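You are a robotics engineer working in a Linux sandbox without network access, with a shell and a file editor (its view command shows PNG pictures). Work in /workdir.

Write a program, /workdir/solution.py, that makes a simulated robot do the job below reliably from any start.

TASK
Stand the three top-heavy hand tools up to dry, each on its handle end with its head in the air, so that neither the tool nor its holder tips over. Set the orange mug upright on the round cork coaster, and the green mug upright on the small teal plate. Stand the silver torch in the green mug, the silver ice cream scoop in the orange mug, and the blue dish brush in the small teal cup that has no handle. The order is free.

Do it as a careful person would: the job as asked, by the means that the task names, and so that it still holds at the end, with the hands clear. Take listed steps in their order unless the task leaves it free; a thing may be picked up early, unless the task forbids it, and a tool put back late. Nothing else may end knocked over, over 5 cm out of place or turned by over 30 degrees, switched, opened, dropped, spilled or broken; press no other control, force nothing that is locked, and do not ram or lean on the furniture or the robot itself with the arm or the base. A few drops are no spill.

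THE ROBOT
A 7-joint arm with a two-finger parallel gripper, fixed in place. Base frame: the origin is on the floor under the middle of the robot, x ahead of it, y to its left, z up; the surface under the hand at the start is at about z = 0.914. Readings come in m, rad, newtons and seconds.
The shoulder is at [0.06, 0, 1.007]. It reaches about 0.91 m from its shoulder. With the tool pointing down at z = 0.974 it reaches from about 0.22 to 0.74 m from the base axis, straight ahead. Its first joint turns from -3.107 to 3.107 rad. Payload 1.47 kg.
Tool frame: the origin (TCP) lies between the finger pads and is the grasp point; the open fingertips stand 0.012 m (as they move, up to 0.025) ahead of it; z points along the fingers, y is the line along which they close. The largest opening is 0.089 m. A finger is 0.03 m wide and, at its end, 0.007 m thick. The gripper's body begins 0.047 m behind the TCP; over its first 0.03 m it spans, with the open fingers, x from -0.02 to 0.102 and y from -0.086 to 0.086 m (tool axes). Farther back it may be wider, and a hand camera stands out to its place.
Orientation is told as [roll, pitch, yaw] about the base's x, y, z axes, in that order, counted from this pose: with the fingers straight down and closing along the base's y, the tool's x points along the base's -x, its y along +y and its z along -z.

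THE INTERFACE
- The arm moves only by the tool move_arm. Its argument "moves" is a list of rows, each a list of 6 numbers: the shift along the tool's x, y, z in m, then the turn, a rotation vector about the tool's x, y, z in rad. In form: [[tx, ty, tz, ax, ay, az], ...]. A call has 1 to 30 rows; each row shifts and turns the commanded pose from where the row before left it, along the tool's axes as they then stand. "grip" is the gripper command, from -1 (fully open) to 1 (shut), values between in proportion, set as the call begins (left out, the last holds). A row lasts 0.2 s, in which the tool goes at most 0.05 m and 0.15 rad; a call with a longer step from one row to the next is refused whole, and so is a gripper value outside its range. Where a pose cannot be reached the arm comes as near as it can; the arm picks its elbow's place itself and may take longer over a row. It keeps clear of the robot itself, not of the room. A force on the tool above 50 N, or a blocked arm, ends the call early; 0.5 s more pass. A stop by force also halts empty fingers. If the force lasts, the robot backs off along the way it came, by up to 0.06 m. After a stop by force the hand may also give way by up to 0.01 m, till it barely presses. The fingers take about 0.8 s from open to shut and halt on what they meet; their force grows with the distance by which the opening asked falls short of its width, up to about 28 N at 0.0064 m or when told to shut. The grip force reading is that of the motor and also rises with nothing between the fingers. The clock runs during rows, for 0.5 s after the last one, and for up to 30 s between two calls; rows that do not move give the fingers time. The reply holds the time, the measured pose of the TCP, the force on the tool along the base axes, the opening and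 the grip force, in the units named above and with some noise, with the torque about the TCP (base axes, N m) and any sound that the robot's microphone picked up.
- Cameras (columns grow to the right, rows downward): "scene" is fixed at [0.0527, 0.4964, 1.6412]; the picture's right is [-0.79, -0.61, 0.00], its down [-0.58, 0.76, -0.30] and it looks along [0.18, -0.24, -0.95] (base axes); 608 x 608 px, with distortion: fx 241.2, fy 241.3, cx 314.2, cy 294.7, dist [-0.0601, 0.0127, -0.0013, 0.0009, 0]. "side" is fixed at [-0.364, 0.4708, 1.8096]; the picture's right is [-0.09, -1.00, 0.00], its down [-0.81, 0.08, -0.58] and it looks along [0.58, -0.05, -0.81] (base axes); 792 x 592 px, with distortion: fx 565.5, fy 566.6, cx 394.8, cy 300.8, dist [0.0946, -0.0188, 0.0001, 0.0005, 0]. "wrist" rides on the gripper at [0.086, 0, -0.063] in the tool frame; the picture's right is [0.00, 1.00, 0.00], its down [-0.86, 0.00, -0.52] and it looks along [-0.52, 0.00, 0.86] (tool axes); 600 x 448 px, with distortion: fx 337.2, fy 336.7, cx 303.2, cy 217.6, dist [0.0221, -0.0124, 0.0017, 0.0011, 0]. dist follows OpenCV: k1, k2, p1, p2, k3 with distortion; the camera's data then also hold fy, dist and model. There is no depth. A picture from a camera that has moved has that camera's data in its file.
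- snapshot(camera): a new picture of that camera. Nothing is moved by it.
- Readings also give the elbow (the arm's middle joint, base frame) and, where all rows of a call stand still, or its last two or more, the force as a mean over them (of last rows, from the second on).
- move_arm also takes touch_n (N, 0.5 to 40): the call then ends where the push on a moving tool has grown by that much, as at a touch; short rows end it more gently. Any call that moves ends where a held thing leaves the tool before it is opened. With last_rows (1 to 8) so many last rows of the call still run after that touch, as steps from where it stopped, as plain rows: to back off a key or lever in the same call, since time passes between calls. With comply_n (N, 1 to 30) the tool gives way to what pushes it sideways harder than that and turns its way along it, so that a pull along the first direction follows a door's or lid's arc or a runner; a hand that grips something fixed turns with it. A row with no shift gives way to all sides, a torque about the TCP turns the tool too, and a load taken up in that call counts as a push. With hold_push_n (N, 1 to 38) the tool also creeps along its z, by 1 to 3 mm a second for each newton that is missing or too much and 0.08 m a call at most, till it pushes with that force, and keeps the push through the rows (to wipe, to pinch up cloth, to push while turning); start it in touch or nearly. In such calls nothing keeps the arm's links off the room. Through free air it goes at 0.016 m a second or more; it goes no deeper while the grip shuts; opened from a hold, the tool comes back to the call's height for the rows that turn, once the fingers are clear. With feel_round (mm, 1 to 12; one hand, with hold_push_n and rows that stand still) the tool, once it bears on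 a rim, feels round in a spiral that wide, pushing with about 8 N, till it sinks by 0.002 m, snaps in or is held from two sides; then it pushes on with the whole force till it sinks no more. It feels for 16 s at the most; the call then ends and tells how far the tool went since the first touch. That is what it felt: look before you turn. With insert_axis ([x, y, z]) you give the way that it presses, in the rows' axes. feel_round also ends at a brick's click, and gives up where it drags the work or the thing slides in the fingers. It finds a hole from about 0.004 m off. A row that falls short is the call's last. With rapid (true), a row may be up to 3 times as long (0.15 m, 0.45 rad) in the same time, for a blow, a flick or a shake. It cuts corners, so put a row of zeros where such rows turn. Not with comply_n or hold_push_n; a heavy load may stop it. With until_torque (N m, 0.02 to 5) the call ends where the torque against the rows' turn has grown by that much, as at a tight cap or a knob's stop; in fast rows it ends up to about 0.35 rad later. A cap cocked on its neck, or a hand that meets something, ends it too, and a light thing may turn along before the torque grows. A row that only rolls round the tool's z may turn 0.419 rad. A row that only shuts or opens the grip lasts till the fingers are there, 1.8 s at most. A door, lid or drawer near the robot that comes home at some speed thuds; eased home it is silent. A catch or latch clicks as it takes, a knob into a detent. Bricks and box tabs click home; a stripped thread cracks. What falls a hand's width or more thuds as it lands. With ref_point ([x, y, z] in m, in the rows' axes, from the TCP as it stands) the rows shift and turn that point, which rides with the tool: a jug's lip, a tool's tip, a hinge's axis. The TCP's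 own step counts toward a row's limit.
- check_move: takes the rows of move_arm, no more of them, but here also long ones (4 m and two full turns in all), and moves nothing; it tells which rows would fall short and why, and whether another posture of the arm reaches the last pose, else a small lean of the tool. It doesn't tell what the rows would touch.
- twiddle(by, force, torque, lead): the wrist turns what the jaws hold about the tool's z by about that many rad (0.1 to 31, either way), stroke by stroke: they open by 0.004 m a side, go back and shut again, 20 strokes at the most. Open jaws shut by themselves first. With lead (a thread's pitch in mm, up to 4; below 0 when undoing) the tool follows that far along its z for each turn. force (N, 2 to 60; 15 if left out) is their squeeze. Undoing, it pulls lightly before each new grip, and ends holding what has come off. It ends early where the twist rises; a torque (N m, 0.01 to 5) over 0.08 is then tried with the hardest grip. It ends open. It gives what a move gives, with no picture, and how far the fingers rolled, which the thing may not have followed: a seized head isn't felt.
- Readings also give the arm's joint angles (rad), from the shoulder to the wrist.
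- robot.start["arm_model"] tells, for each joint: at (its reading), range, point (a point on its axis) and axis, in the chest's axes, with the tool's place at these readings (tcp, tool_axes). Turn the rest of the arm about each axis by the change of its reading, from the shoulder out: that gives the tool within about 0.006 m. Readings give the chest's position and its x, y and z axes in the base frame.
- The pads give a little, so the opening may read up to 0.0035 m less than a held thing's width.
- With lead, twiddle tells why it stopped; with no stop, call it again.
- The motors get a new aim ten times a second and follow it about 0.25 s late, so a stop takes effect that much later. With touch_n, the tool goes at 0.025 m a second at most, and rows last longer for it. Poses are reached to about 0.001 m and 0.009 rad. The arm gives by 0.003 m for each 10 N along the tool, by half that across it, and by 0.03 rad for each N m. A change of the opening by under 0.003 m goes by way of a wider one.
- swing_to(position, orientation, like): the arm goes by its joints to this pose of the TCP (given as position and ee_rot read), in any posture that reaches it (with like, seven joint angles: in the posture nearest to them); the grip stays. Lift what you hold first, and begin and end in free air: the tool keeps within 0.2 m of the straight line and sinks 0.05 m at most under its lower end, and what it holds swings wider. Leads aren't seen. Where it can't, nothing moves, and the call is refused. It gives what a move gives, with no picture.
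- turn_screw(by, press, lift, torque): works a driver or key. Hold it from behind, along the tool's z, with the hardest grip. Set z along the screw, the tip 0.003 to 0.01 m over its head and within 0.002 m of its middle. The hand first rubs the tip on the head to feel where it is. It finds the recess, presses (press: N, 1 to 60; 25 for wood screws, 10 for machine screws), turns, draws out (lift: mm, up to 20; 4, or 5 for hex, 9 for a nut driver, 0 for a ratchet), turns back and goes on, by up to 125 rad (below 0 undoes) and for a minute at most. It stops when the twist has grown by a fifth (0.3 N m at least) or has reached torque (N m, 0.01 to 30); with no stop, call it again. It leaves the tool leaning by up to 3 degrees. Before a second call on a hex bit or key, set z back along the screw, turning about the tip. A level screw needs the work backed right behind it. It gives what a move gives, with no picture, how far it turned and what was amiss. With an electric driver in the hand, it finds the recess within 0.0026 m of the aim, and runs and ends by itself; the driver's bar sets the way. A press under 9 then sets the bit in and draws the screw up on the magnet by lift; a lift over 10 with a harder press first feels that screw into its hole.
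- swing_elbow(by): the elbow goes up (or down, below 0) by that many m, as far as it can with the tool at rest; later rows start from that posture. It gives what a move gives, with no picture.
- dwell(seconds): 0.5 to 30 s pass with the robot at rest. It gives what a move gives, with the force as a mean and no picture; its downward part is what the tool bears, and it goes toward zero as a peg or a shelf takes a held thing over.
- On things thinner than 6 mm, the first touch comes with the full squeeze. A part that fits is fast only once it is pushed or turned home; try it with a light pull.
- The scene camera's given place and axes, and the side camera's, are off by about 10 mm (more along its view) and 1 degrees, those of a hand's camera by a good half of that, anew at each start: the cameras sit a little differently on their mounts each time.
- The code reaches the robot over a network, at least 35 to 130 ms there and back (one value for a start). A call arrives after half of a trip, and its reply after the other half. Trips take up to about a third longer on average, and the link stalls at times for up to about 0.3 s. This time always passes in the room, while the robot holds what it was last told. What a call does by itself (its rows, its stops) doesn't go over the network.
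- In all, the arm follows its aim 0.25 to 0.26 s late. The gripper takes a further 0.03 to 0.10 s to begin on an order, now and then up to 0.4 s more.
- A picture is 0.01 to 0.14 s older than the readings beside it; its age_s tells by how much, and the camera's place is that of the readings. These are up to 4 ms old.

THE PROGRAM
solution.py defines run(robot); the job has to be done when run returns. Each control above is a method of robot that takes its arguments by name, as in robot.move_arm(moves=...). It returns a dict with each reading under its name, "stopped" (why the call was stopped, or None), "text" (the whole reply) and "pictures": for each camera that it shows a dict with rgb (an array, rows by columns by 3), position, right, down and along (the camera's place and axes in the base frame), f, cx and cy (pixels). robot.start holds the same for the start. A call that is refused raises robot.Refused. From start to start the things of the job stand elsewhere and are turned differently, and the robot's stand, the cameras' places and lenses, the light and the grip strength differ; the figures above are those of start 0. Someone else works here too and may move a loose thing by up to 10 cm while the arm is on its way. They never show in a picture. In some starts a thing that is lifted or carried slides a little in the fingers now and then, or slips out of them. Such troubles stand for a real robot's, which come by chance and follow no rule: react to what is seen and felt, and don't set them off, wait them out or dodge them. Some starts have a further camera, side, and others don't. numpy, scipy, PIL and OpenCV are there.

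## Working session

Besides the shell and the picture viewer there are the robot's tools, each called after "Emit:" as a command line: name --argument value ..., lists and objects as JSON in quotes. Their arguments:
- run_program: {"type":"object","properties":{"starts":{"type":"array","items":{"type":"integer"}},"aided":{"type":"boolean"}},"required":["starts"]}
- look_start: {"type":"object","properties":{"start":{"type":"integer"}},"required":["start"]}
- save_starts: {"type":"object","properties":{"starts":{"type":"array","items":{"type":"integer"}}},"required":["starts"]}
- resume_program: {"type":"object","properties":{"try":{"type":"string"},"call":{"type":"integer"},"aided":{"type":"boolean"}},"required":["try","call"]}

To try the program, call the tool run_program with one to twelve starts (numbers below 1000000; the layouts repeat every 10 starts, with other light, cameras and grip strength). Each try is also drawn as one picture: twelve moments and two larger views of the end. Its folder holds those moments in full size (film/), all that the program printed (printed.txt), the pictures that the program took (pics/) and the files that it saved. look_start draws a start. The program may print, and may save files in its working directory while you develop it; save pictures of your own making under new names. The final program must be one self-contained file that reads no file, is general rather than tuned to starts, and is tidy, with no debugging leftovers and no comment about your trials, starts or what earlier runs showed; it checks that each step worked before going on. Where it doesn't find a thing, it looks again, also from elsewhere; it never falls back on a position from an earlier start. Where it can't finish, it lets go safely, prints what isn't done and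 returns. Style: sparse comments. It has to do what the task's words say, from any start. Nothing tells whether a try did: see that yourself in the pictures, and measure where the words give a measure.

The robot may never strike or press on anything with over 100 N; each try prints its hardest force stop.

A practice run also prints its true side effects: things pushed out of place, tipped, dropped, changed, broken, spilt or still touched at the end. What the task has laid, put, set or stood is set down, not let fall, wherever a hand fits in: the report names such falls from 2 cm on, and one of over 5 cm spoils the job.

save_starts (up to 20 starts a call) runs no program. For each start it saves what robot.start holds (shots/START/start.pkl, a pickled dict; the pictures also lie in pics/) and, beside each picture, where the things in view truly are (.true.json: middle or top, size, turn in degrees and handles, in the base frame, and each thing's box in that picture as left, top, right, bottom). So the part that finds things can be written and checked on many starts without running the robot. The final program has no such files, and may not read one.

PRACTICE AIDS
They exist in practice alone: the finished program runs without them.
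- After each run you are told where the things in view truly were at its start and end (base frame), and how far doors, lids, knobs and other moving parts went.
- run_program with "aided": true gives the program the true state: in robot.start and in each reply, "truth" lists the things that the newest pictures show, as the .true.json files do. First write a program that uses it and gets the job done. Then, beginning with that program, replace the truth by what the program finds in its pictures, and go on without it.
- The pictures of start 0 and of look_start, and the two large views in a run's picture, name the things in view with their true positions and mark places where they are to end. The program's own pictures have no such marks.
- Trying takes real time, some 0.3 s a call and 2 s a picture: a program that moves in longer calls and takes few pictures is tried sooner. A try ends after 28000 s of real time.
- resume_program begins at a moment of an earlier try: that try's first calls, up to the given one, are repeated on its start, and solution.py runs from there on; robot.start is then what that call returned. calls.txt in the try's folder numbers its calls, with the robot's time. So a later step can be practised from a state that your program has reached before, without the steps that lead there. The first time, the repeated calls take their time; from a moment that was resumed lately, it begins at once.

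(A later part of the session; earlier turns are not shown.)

Emit:
run_program --starts '[31,33,34,38,39,36]' --aided true

```text
start 31: the program ran to its end; ended at 322 s after 146 calls; force stops 0; side effects: none; picture: runs/013_start31/film.png
truly, at the start (base frame, m): mug middle [0.317, 0.397, 0.962], turned 154.0 degrees; cork coaster middle [0.296, 0.581, 0.917], turned 144.0 degrees; mug middle [0.581, 0.467, 0.962], turned 60.0 degrees; side plate middle [0.092, 0.714, 0.926], turned -45.0 degrees; torch middle [0.12, 0.446, 0.936], turned -45.0 degrees; mug top [0.572, 0.451, 0.92], turned 60.0 degrees; dish brush middle [0.47, 0.423, 0.928], turned 139.0 degrees; brush cup top [0.675, 0.295, 0.918], turned -154.0 degrees; ice cream scoop middle [0.097, 0.532, 0.927], turned -45.0 degrees
truly, at the end (base frame, m): mug middle [0.279, 0.583, 0.968], turned 166.0 degrees; cork coaster middle [0.296, 0.581, 0.917], turned 144.0 degrees; mug middle [0.085, 0.73, 0.967], turned 106.0 degrees; side plate middle [0.092, 0.714, 0.926], turned -45.0 degrees; torch middle [0.093, 0.725, 1.007], turned 88.0 degrees; mug top [0.091, 0.712, 0.925], turned 106.0 degrees; dish brush middle [0.695, 0.305, 0.996], turned 25.0 degrees; brush cup top [0.675, 0.295, 0.918], turned -154.0 degrees; ice cream scoop middle [0.306, 0.601, 1.007], turned 69.0 degrees; mug top [0.297, 0.579, 0.927], turned 166.0 degrees; brush cup middle [0.675, 0.295, 0.952], turned -154.0 degrees; hand soap pump middle [0.852, 0.419, 1.092], slid to -0.0 (shut 0.0, open 0.013); hand soap bottle middle [0.853, 0.422, 0.992], turned -20.0 degrees
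truly, parts that move: hand soap pump slides from 0 (shut) to 13 (open) mm: -0 at the start, -0 to -0 on the way, -0 at the end; milk frother on button slides from 0 (shut) to 2 (open) mm: -0 at the start, -0 to -0 on the way, -0 at the end; frother whisk turns from 0 (shut) to 360 (open) degrees: -0 at the start, -0 to -0 on the way, -0 at the end; faucet spout turns from -35 (shut) to 75 (open) degrees: 0 at the start, 0 to 0 on the way, 0 at the end; cup size dial turns from 0 (shut) to 120 (open) degrees: 0 at the start, 0 to 0 on the way, 0 at the end; coffee maker brew button slides from 0 (shut) to 2 (open) mm: -0 at the start, -0 to -0 on the way, -0 at the end

start 33: the program ran to its end; ended at 328 s after 142 calls; force stops 0; side effects: none; picture: runs/013_start33/film.png
truly, at the start (base frame, m): mug middle [0.338, 0.383, 0.962], turned -134.0 degrees; cork coaster middle [0.305, 0.533, 0.917], turned -39.0 degrees; mug middle [0.587, 0.587, 0.962], turned -171.0 degrees; side plate middle [0.148, 0.658, 0.926], turned -45.0 degrees; torch middle [0.235, 0.252, 0.936], turned -41.0 degrees; mug top [0.605, 0.59, 0.92], turned -171.0 degrees; dish brush middle [0.515, 0.1, 0.928], turned 159.0 degrees; brush cup top [0.61, 0.216, 0.918], turned -24.0 degrees; ice cream scoop middle [0.154, 0.475, 0.927], turned -45.0 degrees
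truly, at the end (base frame, m): mug middle [0.3, 0.527, 0.968], turned -126.0 degrees; cork coaster middle [0.305, 0.533, 0.917], turned -39.0 degrees; mug middle [0.132, 0.648, 0.967], turned -136.0 degrees; side plate middle [0.148, 0.658, 0.926], turned -45.0 degrees; torch middle [0.145, 0.674, 1.007], turned 82.0 degrees; mug top [0.145, 0.661, 0.925], turned -136.0 degrees; dish brush middle [0.632, 0.22, 0.996], turned 17.0 degrees; brush cup top [0.61, 0.216, 0.918], turned -24.0 degrees; ice cream scoop middle [0.319, 0.566, 1.009], turned 65.0 degrees; mug top [0.31, 0.542, 0.927], turned -126.0 degrees; brush cup middle [0.61, 0.216, 0.952], turned -24.0 degrees; hand soap pump middle [0.908, 0.363, 1.092], slid to -0.0 (shut 0.0, open 0.013)
truly, parts that move: hand soap pump slides from 0 (shut) to 13 (open) mm: -0 at the start, -0 to -0 on the way, -0 at the end; frother whisk turns from 0 (shut) to 360 (open) degrees: -0 at the start, -0 to -0 on the way, -0 at the end; faucet spout turns from -35 (shut) to 75 (open) degrees: 0 at the start, 0 to 0 on the way, 0 at the end; milk frother on button slides from 0 (shut) to 2 (open) mm: -0 at the start, -0 to -0 on the way, -0 at the end

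start 34: the program ran to its end; ended at 404 s after 186 calls; force stops 0; side effects: none; picture: runs/013_start34/film.png
truly, at the start (base frame, m): mug middle [0.395, 0.41, 0.962], turned 179.0 degrees; cork coaster middle [0.316, 0.551, 0.917], turned 112.0 degrees; mug middle [0.493, 0.587, 0.962], turned -178.0 degrees; side plate middle [0.061, 0.737, 0.926], turned -32.0 degrees; torch middle [0.085, 0.397, 0.936], turned 163.0 degrees; mug top [0.512, 0.587, 0.92], turned -178.0 degrees; dish brush middle [0.223, 0.242, 0.928], turned 120.0 degrees; brush cup top [0.563, 0.393, 0.918], turned -48.0 degrees; ice cream scoop middle [0.139, 0.49, 0.927], turned -45.0 degrees; mug top [0.413, 0.41, 0.92], turned 179.0 degrees; brush cup middle [0.563, 0.393, 0.952], turned -48.0 degrees; hand soap pump middle [0.894, 0.377, 1.092], slid to -0.0 (shut 0.0, open 0.013)
truly, at the end (base frame, m): mug middle [0.299, 0.542, 0.968], turned -164.0 degrees; cork coaster middle [0.316, 0.551, 0.917], turned 112.0 degrees; mug middle [0.046, 0.724, 0.967], turned -138.0 degrees; side plate middle [0.061, 0.737, 0.926], turned -32.0 degrees; torch middle [0.059, 0.749, 1.007], turned 89.0 degrees; mug top [0.06, 0.736, 0.925], turned -138.0 degrees; dish brush middle [0.58, 0.407, 0.997], turned 40.0 degrees; brush cup top [0.564, 0.393, 0.918], turned -48.0 degrees; ice cream scoop middle [0.326, 0.57, 1.007], turned 64.0 degrees; mug top [0.317, 0.547, 0.927], turned -164.0 degrees; brush cup middle [0.564, 0.393, 0.952], turned -48.0 degrees; hand soap pump middle [0.894, 0.377, 1.092], slid to -0.0 (shut 0.0, open 0.013)
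truly, parts that move: hand soap pump slides from 0 (shut) to 13 (open) mm: -0 at the start, -0 to -0 on the way, -0 at the end; milk frother on button slides from 0 (shut) to 2 (open) mm: -0 at the start, -0 to -0 on the way, -0 at the end; frother whisk turns from 0 (shut) to 360 (open) degrees: -0 at the start, -0 to -0 on the way, -0 at the end; pod drawer slides from 0 (shut) to 220 (open) mm: 0 at the start, 0 to 0 on the way, 0 at the end; clean or dirty sign turns from 0 (shut) to 180 (open) degrees: 0 at the start, 0 to 0 on the way, 0 at the end; coffee maker lid turns from 0 (shut) to 62 (open) degrees: -0 at the start, -0 to -0 on the way, -0 at the end; cup size dial turns from 0 (shut) to 120 (open) degrees: 0 at the start, 0 to 0 on the way, 0 at the end; coffee maker brew button slides from 0 (shut) to 2 (open) mm: -0 at the start, -0 to -0 on the way, -0 at the end
Trying again: the fingers met something on their way to the ice cream scoop
Trying again: the ice cream scoop needs another hold

start 38: the program ran to its end; ended at 435 s after 212 calls; force stops 0; side effects: none; picture: runs/013_start38/film.png
truly, at the start (base frame, m): mug middle [0.466, 0.395, 0.962], turned -57.0 degrees; cork coaster middle [0.409, 0.547, 0.917], turned 167.0 degrees; mug middle [0.662, 0.496, 0.962], turned -56.0 degrees; side plate middle [-0.006, 0.655, 0.926], turned 130.0 degrees; torch middle [0.153, 0.376, 0.936], turned -21.0 degrees; mug top [0.652, 0.512, 0.92], turned -56.0 degrees; dish brush middle [0.482, 0.117, 0.928], turned -4.0 degrees; brush cup top [0.356, 0.34, 0.918], turned 98.0 degrees; ice cream scoop middle [0.141, 0.568, 0.927], turned 34.0 degrees; mug top [0.456, 0.411, 0.92], turned -57.0 degrees; brush cup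 middle [0.356, 0.34, 0.952], turned 98.0 degrees
truly, at the end (base frame, m): mug middle [0.424, 0.533, 0.968], turned -45.0 degrees; cork coaster middle [0.409, 0.547, 0.917], turned 167.0 degrees; mug middle [0.015, 0.658, 0.967], turned 1.0 degrees; side plate middle [-0.006, 0.655, 0.926], turned 130.0 degrees; torch middle [0.004, 0.668, 1.007], turned 59.0 degrees; mug top [-0.004, 0.657, 0.925], turned 1.0 degrees; dish brush middle [0.37, 0.36, 0.996], turned 53.0 degrees; brush cup top [0.356, 0.34, 0.918], turned 98.0 degrees; ice cream scoop middle [0.141, 0.568, 0.927], turned 34.0 degrees; mug top [0.411, 0.546, 0.927], turned -45.0 degrees; brush cup middle [0.356, 0.34, 0.952], turned 98.0 degrees
truly, parts that move: milk frother on button slides from 0 (shut) to 2 (open) mm: -0 at the start, -0 to -0 on the way, -0 at the end; pod drawer slides from 0 (shut) to 220 (open) mm: 0 at the start, 0 to 0 on the way, 0 at the end; coffee maker brew button slides from 0 (shut) to 2 (open) mm: -0 at the start, -0 to -0 on the way, -0 at the end
Trying again: the dish brush slipped out
Trying again: the arm fell short of its pose
Trying again: the arm fell short of its pose
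Trying again: the arm fell short of its pose
Trying again: the arm fell short of its pose
Trying again: the arm fell short of its pose
Trying again: the arm fell short of its pose
Trying again: the arm fell short of its pose
Trying again: there is no free way
Not done: the ice cream scoop is not at its place, the orange mug.

start 39: the program ran to its end; ended at 353 s after 155 calls; force stops 0; side effects: none; picture: runs/013_start39/film.png
truly, at the start (base frame, m): mug middle [0.557, 0.101, 0.962], turned 74.0 degrees; cork coaster middle [0.684, 0.048, 0.917], turned 106.0 degrees; mug middle [0.85, -0.046, 0.962], turned -6.0 degrees; side plate middle [0.474, 0.548, 0.926], turned -82.0 degrees; torch middle [0.4, 0.236, 0.936], turned -90.0 degrees; dish brush middle [0.411, -0.078, 0.928], turned -169.0 degrees; ice cream scoop middle [0.445, 0.312, 0.927], turned -90.0 degrees
truly, at the end (base frame, m): mug middle [0.689, 0.065, 0.968], turned 70.0 degrees; cork coaster middle [0.684, 0.048, 0.917], turned 106.0 degrees; mug middle [0.486, 0.561, 0.967], turned 50.0 degrees; side plate middle [0.474, 0.548, 0.926], turned -82.0 degrees; torch middle [0.482, 0.556, 1.007], turned 53.0 degrees; mug top [0.474, 0.546, 0.925], turned 50.0 degrees; dish brush middle [0.606, -0.275, 0.996], turned -28.0 degrees; brush cup top [0.586, -0.264, 0.918], turned -134.0 degrees; ice cream scoop middle [0.707, 0.05, 1.008], turned 6.0 degrees; mug top [0.683, 0.048, 0.927], turned 70.0 degrees; brush cup middle [0.586, -0.264, 0.952], turned -134.0 degrees; hand soap pump middle [0.898, -0.301, 1.092], slid to -0.0 (shut 0.0, open 0.013)
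truly, parts that move: cup size dial turns from 0 (shut) to 120 (open) degrees: 0 at the start, 0 to 0 on the way, 0 at the end; milk frother on button slides from 0 (shut) to 2 (open) mm: -0 at the start, -0 to -0 on the way, -0 at the end; hand soap pump slides from 0 (shut) to 13 (open) mm: -0 at the start, -0 to -0 on the way, -0 at the end; pod drawer slides from 0 (shut) to 220 (open) mm: 0 at the start, 0 to 0 on the way, 0 at the end; coffee drawer slides from 0 (shut) to 475 (open) mm: 0 at the start, 0 to 0 on the way, 0 at the end; left tip-out tray turns from 0 (shut) to 40 (open) degrees: -0 at the start, -0 to -0 on the way, -0 at the end; coffee maker lid turns from 0 (shut) to 62 (open) degrees: -0 at the start, -0 to -0 on the way, -0 at the end; coffee maker brew button slides from 0 (shut) to 2 (open) mm: -0 at the start, -0 to -0 on the way, -0 at the end

start 36: the program ran to its end; ended at 364 s after 166 calls; force stops 0; side effects: none; picture: runs/013_start36/film.png
truly, at the start (base frame, m): mug middle [0.391, 0.371, 0.962], turned 100.0 degrees; cork coaster middle [0.347, 0.575, 0.917], turned -134.0 degrees; mug middle [0.608, 0.474, 0.962], turned 158.0 degrees; side plate middle [0.107, 0.699, 0.926], turned -45.0 degrees; torch middle [0.127, 0.367, 0.936], turned 124.0 degrees; mug top [0.625, 0.467, 0.92], turned 158.0 degrees; dish brush middle [0.472, 0.195, 0.928], turned -71.0 degrees; brush cup top [0.506, 0.545, 0.918], turned -46.0 degrees; ice cream scoop middle [0.112, 0.517, 0.927], turned -45.0 degrees; mug top [0.394, 0.353, 0.92], turned 100.0 degrees
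truly, at the end (base frame, m): mug middle [0.339, 0.589, 0.968], turned 116.0 degrees; cork coaster middle [0.347, 0.575, 0.917], turned -134.0 degrees; mug middle [0.093, 0.695, 0.967], turned -162.0 degrees; side plate middle [0.107, 0.699, 0.926], turned -45.0 degrees; torch middle [0.111, 0.714, 1.007], turned 82.0 degrees; mug top [0.111, 0.701, 0.925], turned -162.0 degrees; dish brush middle [0.517, 0.562, 0.997], turned 38.0 degrees; brush cup top [0.499, 0.549, 0.918], turned -46.0 degrees; ice cream scoop middle [0.356, 0.595, 1.007], turned 63.0 degrees; mug top [0.347, 0.572, 0.927], turned 116.0 degrees; brush cup middle [0.499, 0.549, 0.952], turned -46.0 degrees; stacking cup middle [0.5, 0.749, 1.202], turned -97.0 degrees; stacking cup middle [0.501, 0.748, 1.14], turned -94.0 degrees; stacking cup middle [0.5, 0.748, 1.079], turned -97.0 degrees; stacking cup middle [0.499, 0.749, 1.018], turned -101.0 degrees; cup rack middle [0.502, 0.764, 1.078], turned -95.0 degrees
truly, parts that move: hand soap pump slides from 0 (shut) to 13 (open) mm: -0 at the start, -0 to -0 on the way, -0 at the end; clean or dirty sign turns from 0 (shut) to 180 (open) degrees: 0 at the start, 0 to 0 on the way, 0 at the end; milk frother on button slides from 0 (shut) to 2 (open) mm: -0 at the start, -0 to -0 on the way, -0 at the end; frother whisk turns from 0 (shut) to 360 (open) degrees: -0 at the start, -0 to -0 on the way, -0 at the end; pod drawer slides from 0 (shut) to 220 (open) mm: 0 at the start, 0 to 0 on the way, 0 at the end
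Trying again: the dish brush slipped out
```

```bash
cd /workdir; python ana.py 013 | grep -v "row 1$" | cut -c1-200
```

```text
== runs/013_start31
  36 deliver>seek held ice cr err(hand) [ 1.  1. -5.] tilt 72 77 w 0.0186
   touch ['2', '0', ' -2', '-2', 'c -2'] min elbow 1.2357 pics 46 clock 321.9 ['END cpu 67'] min in_hand 0.60
   end orang 3/0, green 3/0, dish  22/57, ice c 24/54, torch 13/60
== runs/013_start33
   touch ['0', '6', ' -3', 'c -3', '-2'] min elbow 1.1888 pics 46 clock 327.6 ['END cpu 66'] min in_hand 0.58
   end orang 11/0, green 4/0, dish  22/58, ice c 25/56, torch 13/60
== runs/013_start34
  30 recover MOVED ice cr [ 0.018 -0.077  0.   ] yaw 3.0 tilt 0 since 29
  34 pick held ice cr err(hand) [  6.   0. -21.] tilt 0 165 w 0.0269
   TROUBLE the fingers met something on their way to the ice cream scoop transfer>pick
   TROUBLE the ice cream scoop needs another hold transfer>deliver>landing
   touch ['0', '1', ' -2', 'c -8', '-2', 'c -4'] min elbow 1.2327 pics 59 clock 403.7 ['END cpu 85'] min in_hand 0.47
   end orang 4/0, green 1/0, dish  21/58, ice c 25/54, torch 12/60
== runs/013_start36
  8 transfer>pick>approach MOVED green  [0.03 0.04 0.  ] yaw 0.0 tilt 0 since 7
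  29 deliver>seek held dish b err(hand) [ 2. -3. -1.] tilt 79 88 w 0.0154
  30 deliver held dish b err(hand) [ 1. -3. -1.] tilt 80 88 w 0.0154
  31 transfer>deliver>set_down>let_go MOVED teal c [-0.007  0.002  0.   ] yaw 0.0 tilt 0 since 30
  43 pick held torch err(hand) [ 1. -2. -9.] tilt 0 10 w 0.0434
  44 deliver>seek held torch err(hand) [ 2. -4. -9.] tilt 66 75 w 0.0434
   1, 0.3, -0.4, -0.3] STOP stopped in row 8: the held thing left the tool; the commanded pose is now the measured one !! heard: thud
   TROUBLE the dish brush slipped out transfer>deliver>travel>check_hold
   NOT SEEN torch 0.21
   touch ['3', '0', ' -2', 'c -3', '-1'] min elbow 1.2063 pics 54 clock 364.3 ['END cpu 72'] min in_hand 0.28
   end orang 3/0, green 4/0, dish  22/77, ice c 25/55, torch 13/60
== runs/013_start38
  29 deliver>seek held torch err(hand) [ 3. -2. -5.] tilt 77 81 w 0.0436
   TROUBLE the dish brush slipped out transfer>deliver>seek>travel>check_hold
    reach, approached as far as the arm can: row 7 (row 7: joint 6 at its end (1 is at the shoulder); short by 0.011 m and 0.052 rad)
   TROUBLE the arm fell short of its pose transfer>pick>approach>travel
    reach, approached as far as the arm can: row 6 (row 6: joint 6 at its end (1 is at the shoulder); short by 0.011 m and 0.052 rad)
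   TROUBLE the arm fell short of its pose transfer>pick>approach>travel
    reach, approached as far as the arm can: row 7 (row 7: joint 6 at its end (1 is at the shoulder); short by 0.011 m and 0.052 rad)
   TROUBLE the arm fell short of its pose transfer>pick>approach>travel
    reach, approached as far as the arm can: row 7 (row 7: joint 6 at its end (1 is at the shoulder); short by 0.011 m and 0.052 rad)
   TROUBLE the arm fell short of its pose transfer>pick>approach>travel
   f reach, approached as far as the arm can: row 7 (row 7: joint 6 at its end (1 is at the shoulder); short by 0.01 m and 0.052 rad)
   TROUBLE the arm fell short of its pose transfer>pick>approach>travel
   f reach, approached as far as the arm can: row 6 (row 6: joint 6 at its end (1 is at the shoulder); short by 0.01 m and 0.052 rad)
   TROUBLE the arm fell short of its pose transfer>pick>approach>travel
    reach, approached as far as the arm can: row 6 (row 6: joint 6 at its end (1 is at the shoulder); short by 0.011 m and 0.052 rad)
   TROUBLE the arm fell short of its pose transfer>pick>approach>travel
   TROUBLE there is no free way transfer>deliver>travel
   touch ['3', '0', '-2', ' 6', ' 2'] min elbow 1.0785 pics 66 clock 435.1 ['END cpu 103'] min in_hand 0.58
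   end orang 2/0, green 3/0, dish  24/115, ice c 271/0 BAD, torch 13/60
== runs/013_start39
  37 pick held ice cr err(hand) [ 1.  1. -6.] tilt 0 3 w 0.0187
   NOT SEEN torch 0.46
   touch ['1', '0', ' -2', '-2', 'c -4'] min elbow 1.2173 pics 48 clock 353.3 ['END cpu 67'] min in_hand 0.59
   end orang 2/0, green 1/0, dish  23/57, ice c 25/54, torch 12/60
```

```bash
cd /workdir; grep -n "" runs/013_start38/log.txt | sed -n '/slipped/,$p' | cut -c1-230 | head -120 | tail -95
```

```text
119:91 222.0 cpu1.6 move_ transfer>deliver>travel 13 {} [0.0153, 0.6971, 1.1808] w 0.0428 F [0.1, -0.4, -3.1] el 1.1736 J [1.8, 0.8, 0.6, 0.7, 1.6, -1.1, -1.9]
120:92 pic 30 transfer>deliver
121:   in_hand 0.73 moved 0.8 mm 1.1 deg
122:93 223.6 cpu0.4 move_ transfer>deliver>set_down 2 {} [0.0179, 0.6972, 1.184] w 0.0428 F [0.4, 0.4, -2.5] el 1.1717 J [1.8, 0.8, 0.6, 0.7, 1.6, -1.1, -1.9]
123:94 229.4 cpu0.0 move_ transfer>deliver>set_down 5 {'touch_n': 2.5} [0.0041, 0.672, 1.069] w 0.0428 F [0.7, 0.8, 0.3] el 1.2106 J [1.7, 0.7, 0.5, 1.4, 1.4, -1.1, -1.2] STOP stopped in row 4: the force on the tool changed by as 
124:95 230.7 cpu0.0 move_ transfer>deliver>set_down 3 {'touch_n': 2.5} [0.0078, 0.6773, 1.0679] w 0.0428 F [0.8, -0.5, 1.9] el 1.2027 J [1.7, 0.7, 0.5, 1.3, 1.5, -1.1, -1.4] STOP stopped in row 2: the force on the tool changed by 
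125:NOTE touch torch -2
126:96 232.3 cpu0.0 move_ transfer>deliver>set_down>let_go 1 {'grip': -0.51} [0.0077, 0.6773, 1.0679] w 0.067 F [0.1, -0.2, 0.2] el 1.2027 J [1.7, 0.7, 0.5, 1.3, 1.5, -1.1, -1.4]
127:97 234.0 cpu0.0 move_ transfer>deliver>set_down>let_go 5 {} [-0.0245, 0.6195, 1.0942] w 0.067 F [0.4, 0.4, 0.3] el 1.2397 J [1.7, 0.5, 0.6, 1.5, 1.6, -1.1, -1.3]
128:98 pic 31 transfer>deliver>set_down>let_go
129:99 235.3 cpu0.1 swing transfer>find>seek>travel 0 {} [-0.0249, 0.6201, 1.0942] w 0.067 F [-1.0, -0.3, -1.1] el 1.2454 J [1.9, 0.5, 0.2, 1.5, 1.7, -1.0, -1.3] !! out of reach, approached as far as the arm can: row 1
130:100 239.0 cpu0.0 move_ transfer>find>seek>travel 15 {} [0.0188, 0.5532, 1.2355] w 0.067 F [-0.3, -1.1, 0.9] el 1.2623 J [1.2, 0.4, 0.8, 0.9, 2.7, -1.2, -2.9]
131:101 pic 32 transfer>find>seek
132:   spot torch 0.92 [0.006 0.671 1.015] [56. 64.  0.]
133:102 242.2 cpu2.3 swing transfer>find>seek>travel 0 {} [0.0187, 0.5531, 1.2354] w 0.067 F [1.0, 0.3, -0.3] el 1.2623 J [1.2, 0.4, 0.8, 0.9, 2.7, -1.2, -2.9] !! out of reach, approached as far as the arm can: row 1
134:103 244.7 cpu0.0 move_ transfer>find>seek>travel 9 {} [0.1241, 0.4774, 1.2097] w 0.067 F [-0.3, -0.4, 0.5] el 1.286 J [0.5, 0.3, 1.3, 1.2, 2.7, -1.2, -2.9]
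135:104 pic 33 transfer>find>seek
136:   spot ice cream scoop 1.00 [0.136 0.563 0.929] [35.  2.  0.]
137:105 246.8 cpu0.8 move_ transfer>pick>approach 1 {'grip': 0.1} [0.1242, 0.4775, 1.2097] w 0.0399 F [-0.1, 0.0, -0.3] el 1.286 J [0.5, 0.3, 1.3, 1.2, 2.7, -1.2, -2.9]
138:106 248.2 cpu0.0 swing transfer>pick>approach>travel 0 {} [0.1242, 0.4774, 1.2099] w 0.0399 F [0.0, -0.8, 0.1] el 1.2897 J [0.8, 0.2, 0.8, 1.2, 3.0, -1.2, -3.0] !! out of reach, approached as far as the arm can: row 1
139:107 250.2 cpu0.0 move_ transfer>pick>approach>travel 19 {} [0.1361, 0.5104, 1.1581] w 0.0399 F [-1.2, 0.6, -0.8] el 1.21 J [1.2, 0.7, 0.7, 0.6, 2.6, -1.7, -3.0] !! out of reach, approached as far as the arm can: row 7 (row 7: 
140:TROUBLE the arm fell short of its pose transfer>pick>approach>travel
141:108 pic 34 recover
142:109 252.9 cpu1.6 swing transfer>find>seek>travel 0 {} [0.1362, 0.5103, 1.1584] w 0.0399 F [-0.1, -1.3, -0.5] el 1.21 J [1.2, 0.7, 0.7, 0.6, 2.6, -1.7, -3.0] !! out of reach, approached as far as the arm can: row 1
143:110 255.6 cpu0.0 move_ transfer>find>seek>travel 9 {} [0.1245, 0.4753, 1.2083] w 0.0399 F [-0.2, -0.3, 0.5] el 1.288 J [0.5, 0.2, 1.2, 1.2, 2.8, -1.2, -2.9]
144:111 pic 35 transfer>find>seek
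145:   spot ice cream scoop 1.00 [0.137 0.564 0.929] [34.  2.  0.]
146:112 257.2 cpu0.6 move_ transfer>pick>approach 1 {'grip': 0.1} [0.1245, 0.4755, 1.2082] w 0.0399 F [0.3, -0.2, 0.7] el 1.288 J [0.5, 0.2, 1.2, 1.2, 2.8, -1.2, -2.9]
147:113 258.1 cpu0.0 swing transfer>pick>approach>travel 0 {} [0.1245, 0.4755, 1.2082] w 0.0399 F [-0.1, -0.4, -0.6] el 1.288 J [0.5, 0.2, 1.2, 1.2, 2.8, -1.2, -2.9] !! out of reach, approached as far as the arm can: row 1
148:114 260.0 cpu0.0 move_ transfer>pick>approach>travel 18 {} [0.1351, 0.5095, 1.1598] w 0.0399 F [-0.4, 0.0, 0.3] el 1.2092 J [1.2, 0.7, 0.8, 0.6, 2.6, -1.7, -2.9] !! out of reach, approached as far as the arm can: row 6 (row 6:
149:TROUBLE the arm fell short of its pose transfer>pick>approach>travel
150:115 pic 36 recover
151:116 262.5 cpu1.5 swing transfer>find>seek>travel 0 {} [0.1353, 0.5094, 1.1601] w 0.0399 F [-0.3, -0.4, -0.4] el 1.2137 J [1.2, 0.7, 0.8, 0.6, 2.6, -1.7, -2.9] !! out of reach, approached as far as the arm can: row 1
152:117 265.0 cpu0.0 move_ transfer>find>seek>travel 9 {} [0.1253, 0.4759, 1.2097] w 0.0399 F [-0.6, 0.5, 0.8] el 1.2911 J [0.6, 0.2, 1.0, 1.2, 2.9, -1.2, -3.0]
153:118 pic 37 transfer>find>seek
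154:   spot ice cream scoop 0.98 [0.137 0.564 0.929] [35.  2.  0.]
155:119 266.4 cpu0.5 move_ transfer>pick>approach 1 {'grip': 0.1} [0.1253, 0.4759, 1.2098] w 0.0399 F [0.0, 0.6, -0.2] el 1.2911 J [0.6, 0.2, 1.0, 1.2, 2.9, -1.2, -3.0]
156:120 267.4 cpu0.0 swing transfer>pick>approach>travel 0 {} [0.1253, 0.4759, 1.2098] w 0.0399 F [-0.2, 0.2, -0.8] el 1.2911 J [0.6, 0.2, 1.0, 1.2, 2.9, -1.2, -3.0] !! out of reach, approached as far as the arm can: row 1
157:121 269.4 cpu0.0 move_ transfer>pick>approach>travel 19 {} [0.1361, 0.5102, 1.1599] w 0.0399 F [0.4, -0.3, -0.2] el 1.2089 J [1.2, 0.7, 0.8, 0.6, 2.6, -1.7, -2.9] !! out of reach, approached as far as the arm can: row 7 (row 7
158:TROUBLE the arm fell short of its pose transfer>pick>approach>travel
159:122 pic 38 recover
160:123 272.2 cpu1.8 swing transfer>find>seek>travel 0 {} [0.1362, 0.5101, 1.16] w 0.0399 F [-0.1, -0.5, 0.5] el 1.2118 J [1.2, 0.7, 0.8, 0.6, 2.6, -1.7, -2.9] !! out of reach, approached as far as the arm can: row 1
161:124 274.6 cpu0.0 move_ transfer>find>seek>travel 9 {} [0.1265, 0.4763, 1.2084] w 0.0399 F [0.1, 0.3, -0.6] el 1.2911 J [0.6, 0.2, 1.0, 1.2, 2.9, -1.2, -3.0]
162:125 pic 39 transfer>find>seek
163:   spot ice cream scoop 1.00 [0.137 0.564 0.929] [35.  2.  0.]
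164:126 276.0 cpu0.4 move_ transfer>pick>approach 1 {'grip': 0.1} [0.1265, 0.4763, 1.2083] w 0.0399 F [-0.8, -1.0, -0.2] el 1.2911 J [0.6, 0.2, 1.0, 1.2, 2.9, -1.2, -3.0]
165:127 276.9 cpu0.0 swing transfer>pick>approach>travel 0 {} [0.1265, 0.4763, 1.2084] w 0.0399 F [0.4, 0.8, -0.7] el 1.2911 J [0.6, 0.2, 1.0, 1.2, 2.9, -1.2, -3.0] !! out of reach, approached as far as the arm can: row 1
166:128 279.0 cpu0.0 move_ transfer>pick>approach>travel 19 {} [0.1361, 0.5104, 1.1599] w 0.0399 F [-0.2, -0.4, -0.2] el 1.2099 J [1.2, 0.7, 0.8, 0.6, 2.5, -1.7, -2.9] !! out of reach, approached as far as the arm can: row 7 (row 
167:TROUBLE the arm fell short of its pose transfer>pick>approach>travel
168:129 pic 40 recover
169:130 281.6 cpu1.6 swing transfer>find>seek>travel 0 {} [0.1357, 0.5104, 1.1603] w 0.0399 F [0.4, -0.3, -0.1] el 1.2103 J [1.2, 0.7, 0.8, 0.6, 2.5, -1.7, -2.9] !! out of reach, approached as far as the arm can: row 1
170:131 283.8 cpu0.0 move_ transfer>find>seek>travel 8 {} [0.1242, 0.4768, 1.2084] w 0.0399 F [0.1, 0.1, -0.1] el 1.29 J [0.6, 0.2, 1.0, 1.2, 2.9, -1.2, -3.0]
171:132 pic 41 transfer>find>seek
172:   spot ice cream scoop 1.00 [0.137 0.564 0.929] [35.  2.  0.]
173:133 285.4 cpu0.6 move_ transfer>pick>approach 1 {'grip': 0.1} [0.1243, 0.4768, 1.2084] w 0.0399 F [-0.1, 0.9, 0.6] el 1.29 J [0.6, 0.2, 1.0, 1.2, 2.9, -1.2, -3.0]
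174:134 286.3 cpu0.0 swing transfer>pick>approach>travel 0 {} [0.1243, 0.4769, 1.2084] w 0.0399 F [0.1, -0.6, 0.8] el 1.29 J [0.6, 0.2, 1.0, 1.2, 2.9, -1.2, -3.0] !! out of reach, approached as far as the arm can: row 1
175:135 288.5 cpu0.0 move_ transfer>pick>approach>travel 19 {} [0.1349, 0.5105, 1.1588] w 0.0399 F [-0.5, 0.2, -0.7] el 1.2133 J [1.2, 0.7, 1.0, 0.6, 2.4, -1.7, -2.9] !! out of reach, approached as far as the arm can: row 7 (row 7
176:TROUBLE the arm fell short of its pose transfer>pick>approach>travel
177:136 pic 42 recover
178:137 290.7 cpu1.1 swing transfer>find>seek>travel 0 {} [0.1349, 0.5106, 1.1587] w 0.0399 F [1.1, 0.0, -0.3] el 1.2133 J [1.2, 0.7, 1.0, 0.6, 2.4, -1.7, -2.9] !! out of reach, approached as far as the arm can: row 1
179:138 293.1 cpu0.0 move_ transfer>find>seek>travel 9 {} [0.1239, 0.4762, 1.2095] w 0.0399 F [-0.8, -0.3, -0.2] el 1.29 J [0.5, 0.2, 1.2, 1.2, 2.8, -1.2, -2.9]
180:139 pic 43 transfer>find>seek
181:   spot ice cream scoop 1.00 [0.137 0.564 0.929] [35.  2.  0.]
182:140 294.5 cpu0.4 move_ transfer>pick>approach 1 {'grip': 0.1} [0.1241, 0.4763, 1.2095] w 0.0399 F [0.3, 0.1, -0.1] el 1.29 J [0.5, 0.2, 1.2, 1.2, 2.8, -1.2, -2.9]
183:141 295.4 cpu0.0 swing transfer>pick>approach>travel 0 {} [0.1241, 0.4763, 1.2095] w 0.0399 F [-0.4, -0.2, 0.7] el 1.29 J [0.5, 0.2, 1.2, 1.2, 2.8, -1.2, -2.9] !! out of reach, approached as far as the arm can: row 1
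184:142 297.2 cpu0.0 move_ transfer>pick>approach>travel 18 {} [0.1354, 0.5104, 1.1595] w 0.0399 F [-0.4, 0.6, 0.8] el 1.2081 J [1.2, 0.7, 0.7, 0.5, 2.6, -1.7, -3.0] !! out of reach, approached as far as the arm can: row 6 (row 6:
185:TROUBLE the arm fell short of its pose transfer>pick>approach>travel
186:143 pic 44 recover
187:144 299.6 cpu1.3 swing transfer>find>seek>travel 0 {} [0.1354, 0.5103, 1.1597] w 0.0399 F [0.1, -0.5, 0.3] el 1.2081 J [1.2, 0.7, 0.7, 0.5, 2.6, -1.7, -3.0] !! out of reach, approached as far as the arm can: row 1
188:145 302.0 cpu0.0 move_ transfer>find>seek>travel 9 {} [0.1256, 0.4757, 1.2081] w 0.0399 F [-0.4, -1.7, 0.5] el 1.2899 J [0.6, 0.2, 1.1, 1.2, 2.9, -1.2, -3.0]
189:146 pic 45 transfer>find>seek
190:   spot ice cream scoop 1.00 [0.137 0.564 0.929] [35.  2.  0.]
191:147 303.4 cpu0.5 move_ transfer>pick>approach 1 {'grip': 0.1} [0.1257, 0.4758, 1.2081] w 0.0399 F [0.2, 0.1, -0.4] el 1.2906 J [0.6, 0.2, 1.1, 1.2, 2.9, -1.2, -3.0]
192:148 304.4 cpu0.0 swing transfer>pick>approach>travel 0 {} [0.1257, 0.4758, 1.2081] w 0.0399 F [-1.3, -0.5, -0.1] el 1.2906 J [0.6, 0.2, 1.1, 1.2, 2.9, -1.2, -3.0] !! out of reach, approached as far as the arm can: row 1
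193:149 306.2 cpu0.0 move_ transfer>pick>approach>travel 18 {} [0.1364, 0.5104, 1.1587] w 0.0399 F [0.4, 0.0, 0.8] el 1.2112 J [1.1, 0.7, 1.0, 0.6, 2.4, -1.7, -2.9] !! out of reach, approached as far as the arm can: row 6 (row 6: 
194:TROUBLE the arm fell short of its pose transfer>pick>approach>travel
195:150 pic 46 recover
196:151 307.6 cpu0.4 swing transfer>travel 0 {} [0.1367, 0.5107, 1.1585] w 0.0399 F [-0.1, 0.4, -0.5] el 1.2146 J [1.1, 0.7, 1.0, 0.6, 2.4, -1.7, -2.9] !! out of reach, approached as far as the arm can: row 1
197:152 311.5 cpu0.0 move_ transfer>travel 16 {} [0.3016, 0.2389, 1.2311] w 0.0399 F [0.3, -0.1, 0.2] el 1.2774 J [-1.0, 0.6, 2.5, 1.6, 2.4, -1.5, -2.5]
198:153 318.1 cpu0.0 swing transfer 0 {} [0.3033, 0.2375, 1.2303] w 0.0399 F [0.4, 1.6, 0.1] el 1.2419 J [0.8, -0.8, -0.0, 2.2, 0.0, 1.2, -0.0]
199:154 320.6 cpu0.1 move_ transfer>find>seek>travel 9 {} [0.3379, 0.2105, 1.2233] w 0.0399 F [0.0, -0.1, -0.5] el 1.2742 J [0.7, -0.6, -0.0, 2.0, -0.0, 1.4, 0.0]
200:155 pic 47 transfer>find>seek
201:   spot dish brush 0.82 [0.355 0.222 0.931] [ 43.   7. 180.]
202:156 322.1 cpu0.4 move_ transfer>pick>approach 1 {'grip': 0.19} [0.3377, 0.2106, 1.2234] w 0.036 F [0.9, -0.5, 0.4] el 1.2788 J [0.7, -0.6, -0.0, 2.0, -0.0, 1.4, 0.0]
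203:157 325.4 cpu0.1 move_ transfer>pick>approach>travel 13 {} [0.3642, 0.2294, 1.0562] w 0.036 F [-0.2, 0.2, 0.3] el 1.2985 J [0.7, -0.4, -0.1, 2.2, -0.0, 1.3, -0.1]
204:158 pic 48 transfer>pick>approach
205:   spot dish brush 0.94 [0.354 0.222 0.931] [ 43.   7. 180.]
206:159 327.2 cpu0.2 move_ transfer>pick 4 {} [0.3619, 0.2292, 0.9977] w 0.036 F [-0.5, 0.3, 0.3] el 1.2968 J [0.7, -0.4, -0.0, 2.3, -0.0, 1.1, -0.1]
207:160 330.1 cpu0.0 move_ transfer>pick 3 {'touch_n': 4} [0.3611, 0.2297, 0.945] w 0.036 F [0.7, -0.1, -0.3] el 1.3018 J [0.7, -0.3, -0.1, 2.5, -0.0, 0.9, -0.1]
208:161 331.3 cpu0.0 move_ transfer>pick 1 {'grip': 1.0} [0.3612, 0.2297, 0.9451] w 0.0153 F [1.0, 0.3, 0.6] el 1.3008 J [0.7, -0.3, -0.1, 2.5, -0.0, 0.9, -0.1]
209:162 333.0 cpu0.0 move_ transfer>pick 4 {} [0.3604, 0.2298, 0.9806] w 0.0153 F [0.2, 0.0, -0.4] el 1.2987 J [0.7, -0.4, -0.1, 2.4, -0.0, 1.1, -0.1]
210:163 pic 49 transfer>pick
211:   in_hand 0.66 moved 4.9 mm 5.6 deg
212:164 340.9 cpu1.1 move_ transfer>deliver>seek>travel 30 {} [0.2555, 0.2492, 1.0583] w 0.0153 F [0.7, -0.2, -0.7] el 1.1507 J [1.2, -1.2, -0.7, 2.9, 0.4, 0.8, -1.4]
213:165 342.7 cpu0.0 move_ transfer>deliver>seek>travel 6 {} [0.2407, 0.223, 1.1114] w 0.0153 F [-0.2, 0.2, -0.9] el 1.0785 J [1.1, -1.4, -0.8, 2.9, 0.5, 0.8, -1.4]
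```

```bash
cd /workdir; cut -c1-260 runs/013_start38/log.txt | sed -n '84,119p;212,300p' | sed 's/transfer>//; s/cpu[0-9.]* //'
```

```text
65 154.3 move_ pick>approach>travel 14 {} [0.5337, 0.1122, 1.056] w 0.05 F [0.3, 0.5, 0.4] el 1.2894 J [0.5, 0.2, -0.4, 1.6, 0.1, 1.6, 0.2]
66 pic 22 pick>approach
   spot dish brush 0.90 [0.485 0.117 0.921] [-4.  0.  0.]
67 155.9 move_ pick 4 {} [0.5329, 0.1123, 1.0004] w 0.05 F [0.3, 0.4, -0.3] el 1.2894 J [0.5, 0.2, -0.3, 1.7, 0.1, 1.4, 0.2]
68 158.9 move_ pick 3 {'touch_n': 4} [0.5328, 0.1128, 0.9468] w 0.05 F [0.0, 0.3, -0.1] el 1.2863 J [0.5, 0.2, -0.3, 1.9, 0.1, 1.3, 0.2]
69 160.2 move_ pick 1 {'grip': 1.0} [0.5319, 0.1131, 0.9472] w 0.0282 F [-0.2, -0.5, -0.1] el 1.2863 J [0.5, 0.2, -0.3, 1.9, 0.1, 1.3, 0.2]
70 161.7 move_ pick 4 {} [0.5321, 0.1139, 0.9796] w 0.0282 F [-0.4, 0.0, -0.9] el 1.2918 J [0.5, 0.2, -0.3, 1.8, 0.1, 1.3, 0.2]
71 pic 23 pick
   in_hand 0.58 moved 1.9 mm 1.3 deg
72 168.9 move_ deliver>seek>travel 27 {} [0.3586, 0.2042, 1.1498] w 0.0 F [-1.0, -1.1, -0.3] el 1.1773 J [0.7, -1.1, -0.1, 2.9, -0.2, 0.3, 0.2] STOP stopped in row 27: the held thing left the tool; the commanded pose is now the measured on
TROUBLE the dish brush slipped out deliver>seek>travel>check_hold
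73 pic 24 recover
74 172.5 move_ find>seek>travel 13 {} [0.3509, 0.1977, 1.2186] w 0.0 F [-0.6, -0.3, -0.1] el 1.2764 J [0.8, -0.6, -0.1, 2.0, -0.1, 1.4, 0.1]
75 pic 25 find>seek
   spot dish brush 0.88 [0.355 0.222 0.931] [ 43.   7. 180.]
76 181.9 move_ find>seek>travel 16 {} [0.152, 0.35, 1.2246] w 0.0 F [0.2, 0.5, 0.4] el 1.2774 J [1.1, -0.6, 0.1, 2.0, 0.1, 1.4, -0.1]
77 pic 26 find>seek
   spot torch 0.82 [0.159 0.373 0.934] [-20.   3.   0.]
78 185.9 move_ pick>approach 1 {'grip': -0.51} [0.1521, 0.3499, 1.2246] w 0.0665 F [0.6, -0.1, 0.3] el 1.2774 J [1.1, -0.6, 0.1, 2.0, 0.1, 1.4, -0.1]
79 192.6 move_ pick>approach>travel 30 {} [0.2061, 0.3543, 1.0604] w 0.0665 F [0.9, -0.3, 0.1] el 1.2965 J [0.6, -0.4, 0.5, 2.1, 0.1, 1.4, 1.4]
80 193.8 move_ pick>approach>travel 3 {} [0.2075, 0.3543, 1.0551] w 0.0665 F [0.0, -0.1, -0.4] el 1.2961 J [0.6, -0.4, 0.5, 2.1, 0.1, 1.4, 1.4]
81 pic 27 pick>approach
   spot torch 1.00 [0.157 0.372 0.934] [-19.   3.   0.]
82 197.1 move_ pick 4 {} [0.2081, 0.3557, 1.0002] w 0.0665 F [0.1, 0.0, -0.3] el 1.2991 J [0.6, -0.4, 0.5, 2.3, 0.1, 1.2, 1.4]
83 200.2 move_ pick 3 {'touch_n': 4} [0.2069, 0.3559, 0.9442] w 0.0665 F [0.3, 0.4, 0.0] el 1.3014 J [0.6, -0.3, 0.5, 2.4, 0.1, 1.0, 1.4]
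84 201.9 move_ pick 1 {'grip': 1.0} [0.207, 0.356, 0.9444] w 0.044 F [-0.3, 0.0, 0.6] el 1.3014 J [0.6, -0.3, 0.5, 2.4, 0.1, 1.0, 1.4]
85 203.4 move_ pick 4 {} [0.2065, 0.3556, 0.9798] w 0.044 F [-0.5, -0.3, -1.6] el 1.2984 J [0.6, -0.4, 0.5, 2.3, 0.1, 1.1, 1.4]
86 pic 28 pick
   in_hand 0.65 moved 1.5 mm 1.0 deg
87 205.5 swing deliver>seek>travel 0 {} [0.2067, 0.3556, 0.9801] w 0.044 F [0.1, 0.1, -1.9] el 1.2978 J [0.6, -0.4, 0.5, 2.3, 0.1, 1.1, 1.4] !! out of reach, approached as far as the arm can: row 1
88 213.1 move_ deliver>seek>travel 30 {} [0.1629, 0.4643, 1.0472] w 0.0436 F [0.5, 0.2, -2.1] el 1.2928 J [1.0, -0.4, 0.4, 2.4, 0.2, 0.6, -0.0]
89 217.1 move_ deliver>seek>travel 17 {} [0.1022, 0.5249, 1.1811] w 0.0436 F [-0.7, 0.0, -2.1] el 1.299 J [1.8, -0.4, -0.2, 2.5, 0.4, -0.4, -0.4]
90 pic 29 deliver>seek
   in_hand 0.70 moved 6.6 mm 5.8 deg
   spot green mug 0.77 [-0.003  0.658  0.919] [-90.  -0.   0.]
91 222.0 move_ deliver>travel 13 {} [0.0153, 0.6971, 1.1808] w 0.0428 F [0.1, -0.4, -3.1] el 1.1736 J [1.8, 0.8, 0.6, 0.7, 1.6, -1.1, -1.9]
164 340.9 move_ deliver>seek>travel 30 {} [0.2555, 0.2492, 1.0583] w 0.0153 F [0.7, -0.2, -0.7] el 1.1507 J [1.2, -1.2, -0.7, 2.9, 0.4, 0.8, -1.4]
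165 342.7 move_ deliver>seek>travel 6 {} [0.2407, 0.223, 1.1114] w 0.0153 F [-0.2, 0.2, -0.9] el 1.0785 J [1.1, -1.4, -0.8, 2.9, 0.5, 0.8, -1.4]
166 pic 50 deliver>seek
   in_hand 0.68 moved 1.1 mm 1.1 deg
   spot teal cup 0.86 [0.357 0.34  0.914] [0. 0. 0.]
167 345.9 swing deliver>travel 0 {} [0.2408, 0.2231, 1.1105] w 0.0153 F [0.4, 0.7, -0.5] el 1.22 J [0.3, -0.9, -0.3, 2.8, 1.2, 1.5, -1.9]
TROUBLE there is no free way deliver>travel
168 353.1 move_ recover>park>travel 26 {} [0.2124, 0.4205, 0.9767] w 0.0153 F [-0.5, -0.5, 0.2] el 1.2875 J [0.1, -0.4, 1.0, 2.2, 0.4, 1.0, -0.3]
169 354.1 move_ recover>park>set_down 2 {} [0.2133, 0.4194, 0.9766] w 0.0153 F [-0.2, 0.1, -0.4] el 1.2875 J [0.1, -0.4, 1.0, 2.2, 0.4, 1.0, -0.3]
170 356.4 move_ recover>park>set_down 3 {'touch_n': 2.5} [0.2114, 0.4197, 0.9476] w 0.0153 F [-0.3, 0.4, -0.7] el 1.2896 J [0.0, -0.4, 1.1, 2.3, 0.4, 0.9, -0.3] STOP stopped in row 2: the force on the tool changed by as much as was asked; the commanded 
NOTE touch dish  6
171 357.4 move_ recover>park>set_down>let_go 1 {'grip': 0.19} [0.2114, 0.4198, 0.9477] w 0.036 F [0.4, 0.8, -0.2] el 1.2896 J [0.0, -0.4, 1.1, 2.3, 0.4, 0.9, -0.3]
172 359.0 move_ recover>park>set_down>let_go 5 {} [0.2117, 0.4192, 1.0169] w 0.036 F [0.7, -0.8, 0.2] el 1.2851 J [0.1, -0.4, 1.0, 2.2, 0.4, 1.1, -0.3]
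173 pic 51 recover>park>set_down>let_go
174 360.5 move_ recover 4 {} [0.212, 0.4201, 1.0744] w 0.036 F [-0.9, -0.1, 0.3] el 1.2861 J [0.1, -0.4, 0.9, 2.0, 0.4, 1.3, -0.3]
175 pic 52 recover
176 362.0 swing find>seek>travel 0 {} [0.212, 0.4202, 1.0741] w 0.036 F [0.3, 0.0, -0.6] el 1.3019 J [0.6, -0.3, 0.6, 2.0, 0.2, 1.2, -0.1] !! out of reach, approached as far as the arm can: row 1
177 364.9 move_ find>seek>travel 11 {} [0.195, 0.3691, 1.2212] w 0.036 F [1.0, 0.5, -0.8] el 1.2734 J [0.6, -0.6, 0.4, 2.0, 0.3, 1.3, -0.3]
178 pic 53 find>seek
   spot dish brush 0.80 [0.208 0.411 0.931] [  70.    7. -179.]
179 367.3 move_ find>seek>travel 4 {} [0.1938, 0.371, 1.2209] w 0.036 F [0.0, -0.4, -0.5] el 1.2756 J [0.6, -0.6, 0.4, 2.0, 0.3, 1.3, -0.3]
180 pic 54 find>seek
   spot dish brush 0.80 [0.208 0.411 0.931] [  71.    7. -179.]
181 369.6 move_ pick>approach 1 {'grip': -0.14} [0.1938, 0.371, 1.2209] w 0.0508 F [-0.2, 0.1, -1.1] el 1.2756 J [0.6, -0.6, 0.4, 2.0, 0.3, 1.3, -0.3]
182 373.1 move_ pick>approach>travel 14 {} [0.2233, 0.4548, 1.0536] w 0.0508 F [0.5, -0.8, 0.4] el 1.2868 J [0.6, 0.2, 0.7, 1.6, -0.1, 1.6, 0.1]
183 pic 55 pick>approach
   spot dish brush 0.95 [0.21  0.412 0.931] [  70.    7. -179.]
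184 375.7 move_ pick 4 {} [0.2272, 0.4571, 1.002] w 0.0508 F [0.5, -0.8, 0.5] el 1.2859 J [0.6, 0.2, 0.7, 1.7, -0.1, 1.4, 0.1]
185 378.8 move_ pick 3 {'touch_n': 4} [0.2259, 0.4575, 0.9452] w 0.0508 F [-0.4, -0.1, -0.5] el 1.2824 J [0.6, 0.2, 0.6, 1.8, -0.1, 1.3, 0.1]
186 380.1 move_ pick 1 {'grip': 1.0} [0.2259, 0.4574, 0.9454] w 0.028 F [-0.1, -1.3, -0.8] el 1.2824 J [0.6, 0.2, 0.6, 1.8, -0.1, 1.3, 0.1]
187 381.5 move_ pick 4 {} [0.2257, 0.4572, 0.9791] w 0.028 F [0.7, 0.1, -1.1] el 1.283 J [0.6, 0.2, 0.7, 1.8, -0.1, 1.4, 0.1]
188 pic 56 pick
   in_hand 0.71 moved 1.5 mm 2.1 deg
189 383.3 swing deliver>seek>travel 0 {} [0.2258, 0.4571, 0.9789] w 0.028 F [0.0, -0.6, -0.6] el 1.283 J [0.6, 0.2, 0.7, 1.8, -0.1, 1.4, 0.1] !! out of reach, approached as far as the arm can: row 1
190 390.0 move_ deliver>seek>travel 27 {} [0.3586, 0.2046, 1.154] w 0.028 F [-0.4, -0.3, -0.2] el 1.1753 J [0.5, -1.1, 0.2, 2.9, 0.4, 0.2, -0.3]
191 pic 57 deliver>seek
   in_hand 0.73 moved 0.6 mm 0.2 deg
   spot teal cup 0.84 [0.355 0.34  0.914] [0. 0. 0.]
192 394.1 move_ deliver>travel 9 {} [0.3757, 0.3645, 1.1529] w 0.028 F [-0.9, 0.2, -0.4] el 1.2839 J [0.8, -0.6, 0.1, 2.6, 0.5, -0.1, -0.4]
193 pic 58 deliver
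   in_hand 0.74 moved 4.2 mm 2.4 deg
194 395.9 move_ deliver>set_down 2 {} [0.3762, 0.3628, 1.1562] w 0.028 F [0.5, 0.3, 0.4] el 1.2804 J [0.8, -0.6, 0.2, 2.6, 0.5, 0.0, -0.4]
195 400.6 move_ deliver>set_down 5 {'touch_n': 2.5} [0.3614, 0.3465, 1.0655] w 0.028 F [0.1, 0.7, 1.4] el 1.2899 J [1.0, -0.5, -0.0, 2.8, 0.4, -0.3, -0.4] STOP stopped in row 4: the force on the tool changed by as much as was asked; the command
196 402.2 move_ deliver>set_down 3 {'touch_n': 2.5} [0.3699, 0.357, 1.0641] w 0.028 F [-0.7, -0.2, 2.8] el 1.2902 J [0.9, -0.5, 0.1, 2.7, 0.5, -0.1, -0.4] STOP stopped in row 3: the force on the tool changed by as much as was asked; the command
NOTE touch dish  2
197 403.4 move_ deliver>set_down>let_go 1 {'grip': -0.14} [0.3701, 0.358, 1.0637] w 0.051 F [0.3, -1.2, 1.0] el 1.292 J [0.8, -0.5, 0.1, 2.7, 0.5, -0.1, -0.4]
198 405.1 move_ deliver>set_down>let_go 5 {} [0.3266, 0.3074, 1.0862] w 0.051 F [-0.2, 0.5, 0.8] el 1.2427 J [0.8, -0.8, 0.2, 2.9, 0.5, 0.1, -0.3]
199 pic 59 deliver>set_down>let_go
200 408.6 move_ find>seek>travel 13 {} [0.3318, 0.3138, 1.2573] w 0.051 F [0.6, -0.9, 1.0] el 1.2885 J [0.5, -0.5, 0.2, 1.8, 0.2, 1.3, -0.1]
201 pic 60 find>seek
   spot dish brush 0.93 [0.372 0.357 0.998] [ 46.  62. -84.]
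202 413.2 move_ find>seek>travel 9 {} [0.3501, 0.4484, 1.195] w 0.051 F [-1.0, -0.7, 0.3] el 1.3003 J [0.6, -0.3, 0.4, 2.0, 0.2, 0.7, -0.2]
203 pic 61 find>seek
   spot orange mug 0.94 [0.411 0.547 0.921] [-45.  -0.   0.]
204 417.7 move_ find>seek>travel 16 {} [0.0078, 0.5413, 1.1914] w 0.051 F [-0.8, 0.0, -0.1] el 1.2957 J [0.9, -0.4, 0.6, 2.0, 0.4, 0.7, -0.3]
205 pic 62 find>seek
   spot green mug 0.68 [-0.003  0.658  0.919] [0. 0. 0.]
206 419.2 swing find>seek>travel 0 {} [0.0079, 0.5414, 1.1914] w 0.051 F [0.9, 1.0, -0.1] el 1.3009 J [1.3, -0.3, 0.3, 2.0, 0.2, 0.7, -0.1] !! out of reach, approached as far as the arm can: row 1
207 423.7 move_ find>seek>travel 19 {} [0.323, 0.303, 1.213] w 0.051 F [0.6, -0.4, -0.1] el 1.2817 J [0.9, -0.6, 0.0, 2.0, -0.0, 1.2, 0.0]
208 pic 63 find>seek
   spot teal cup 0.99 [0.356 0.339 0.914] [0. 0. 0.]
209 429.1 move_ find>seek>travel 21 {} [0.0153, 0.5492, 1.2368] w 0.051 F [-1.2, -0.1, -0.1] el 1.2997 J [1.2, -0.3, 0.4, 1.9, 0.2, 0.8, -0.1]
210 pic 64 find>seek
   spot torch 0.85 [0.006 0.673 1.009] [57. 63.  0.]
211 435.1 move_ find>seek>travel 18 {} [0.3354, 0.3156, 1.2534] w 0.051 F [-0.7, 0.4, 0.7] el 1.2914 J [0.9, -0.5, -0.0, 1.9, -0.0, 1.3, 0.0]
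212 pic 65 find>seek
   spot dish brush 0.90 [0.372 0.356 1.002] [ 47.  62. -82.]
END 103 [-0.    -0.005 -0.003 -0.006  0.001 -0.008] {'orange mug': array([0.411, 0.547, 0.921]), 'green mug': array([-0.003,  0.658,  0.919]), 'teal cup': array([0.356, 0.339, 0.914]), 'cork coaster': array([0.41 , 0.546, 0.914]), 'teal plate': array([-0.0
```

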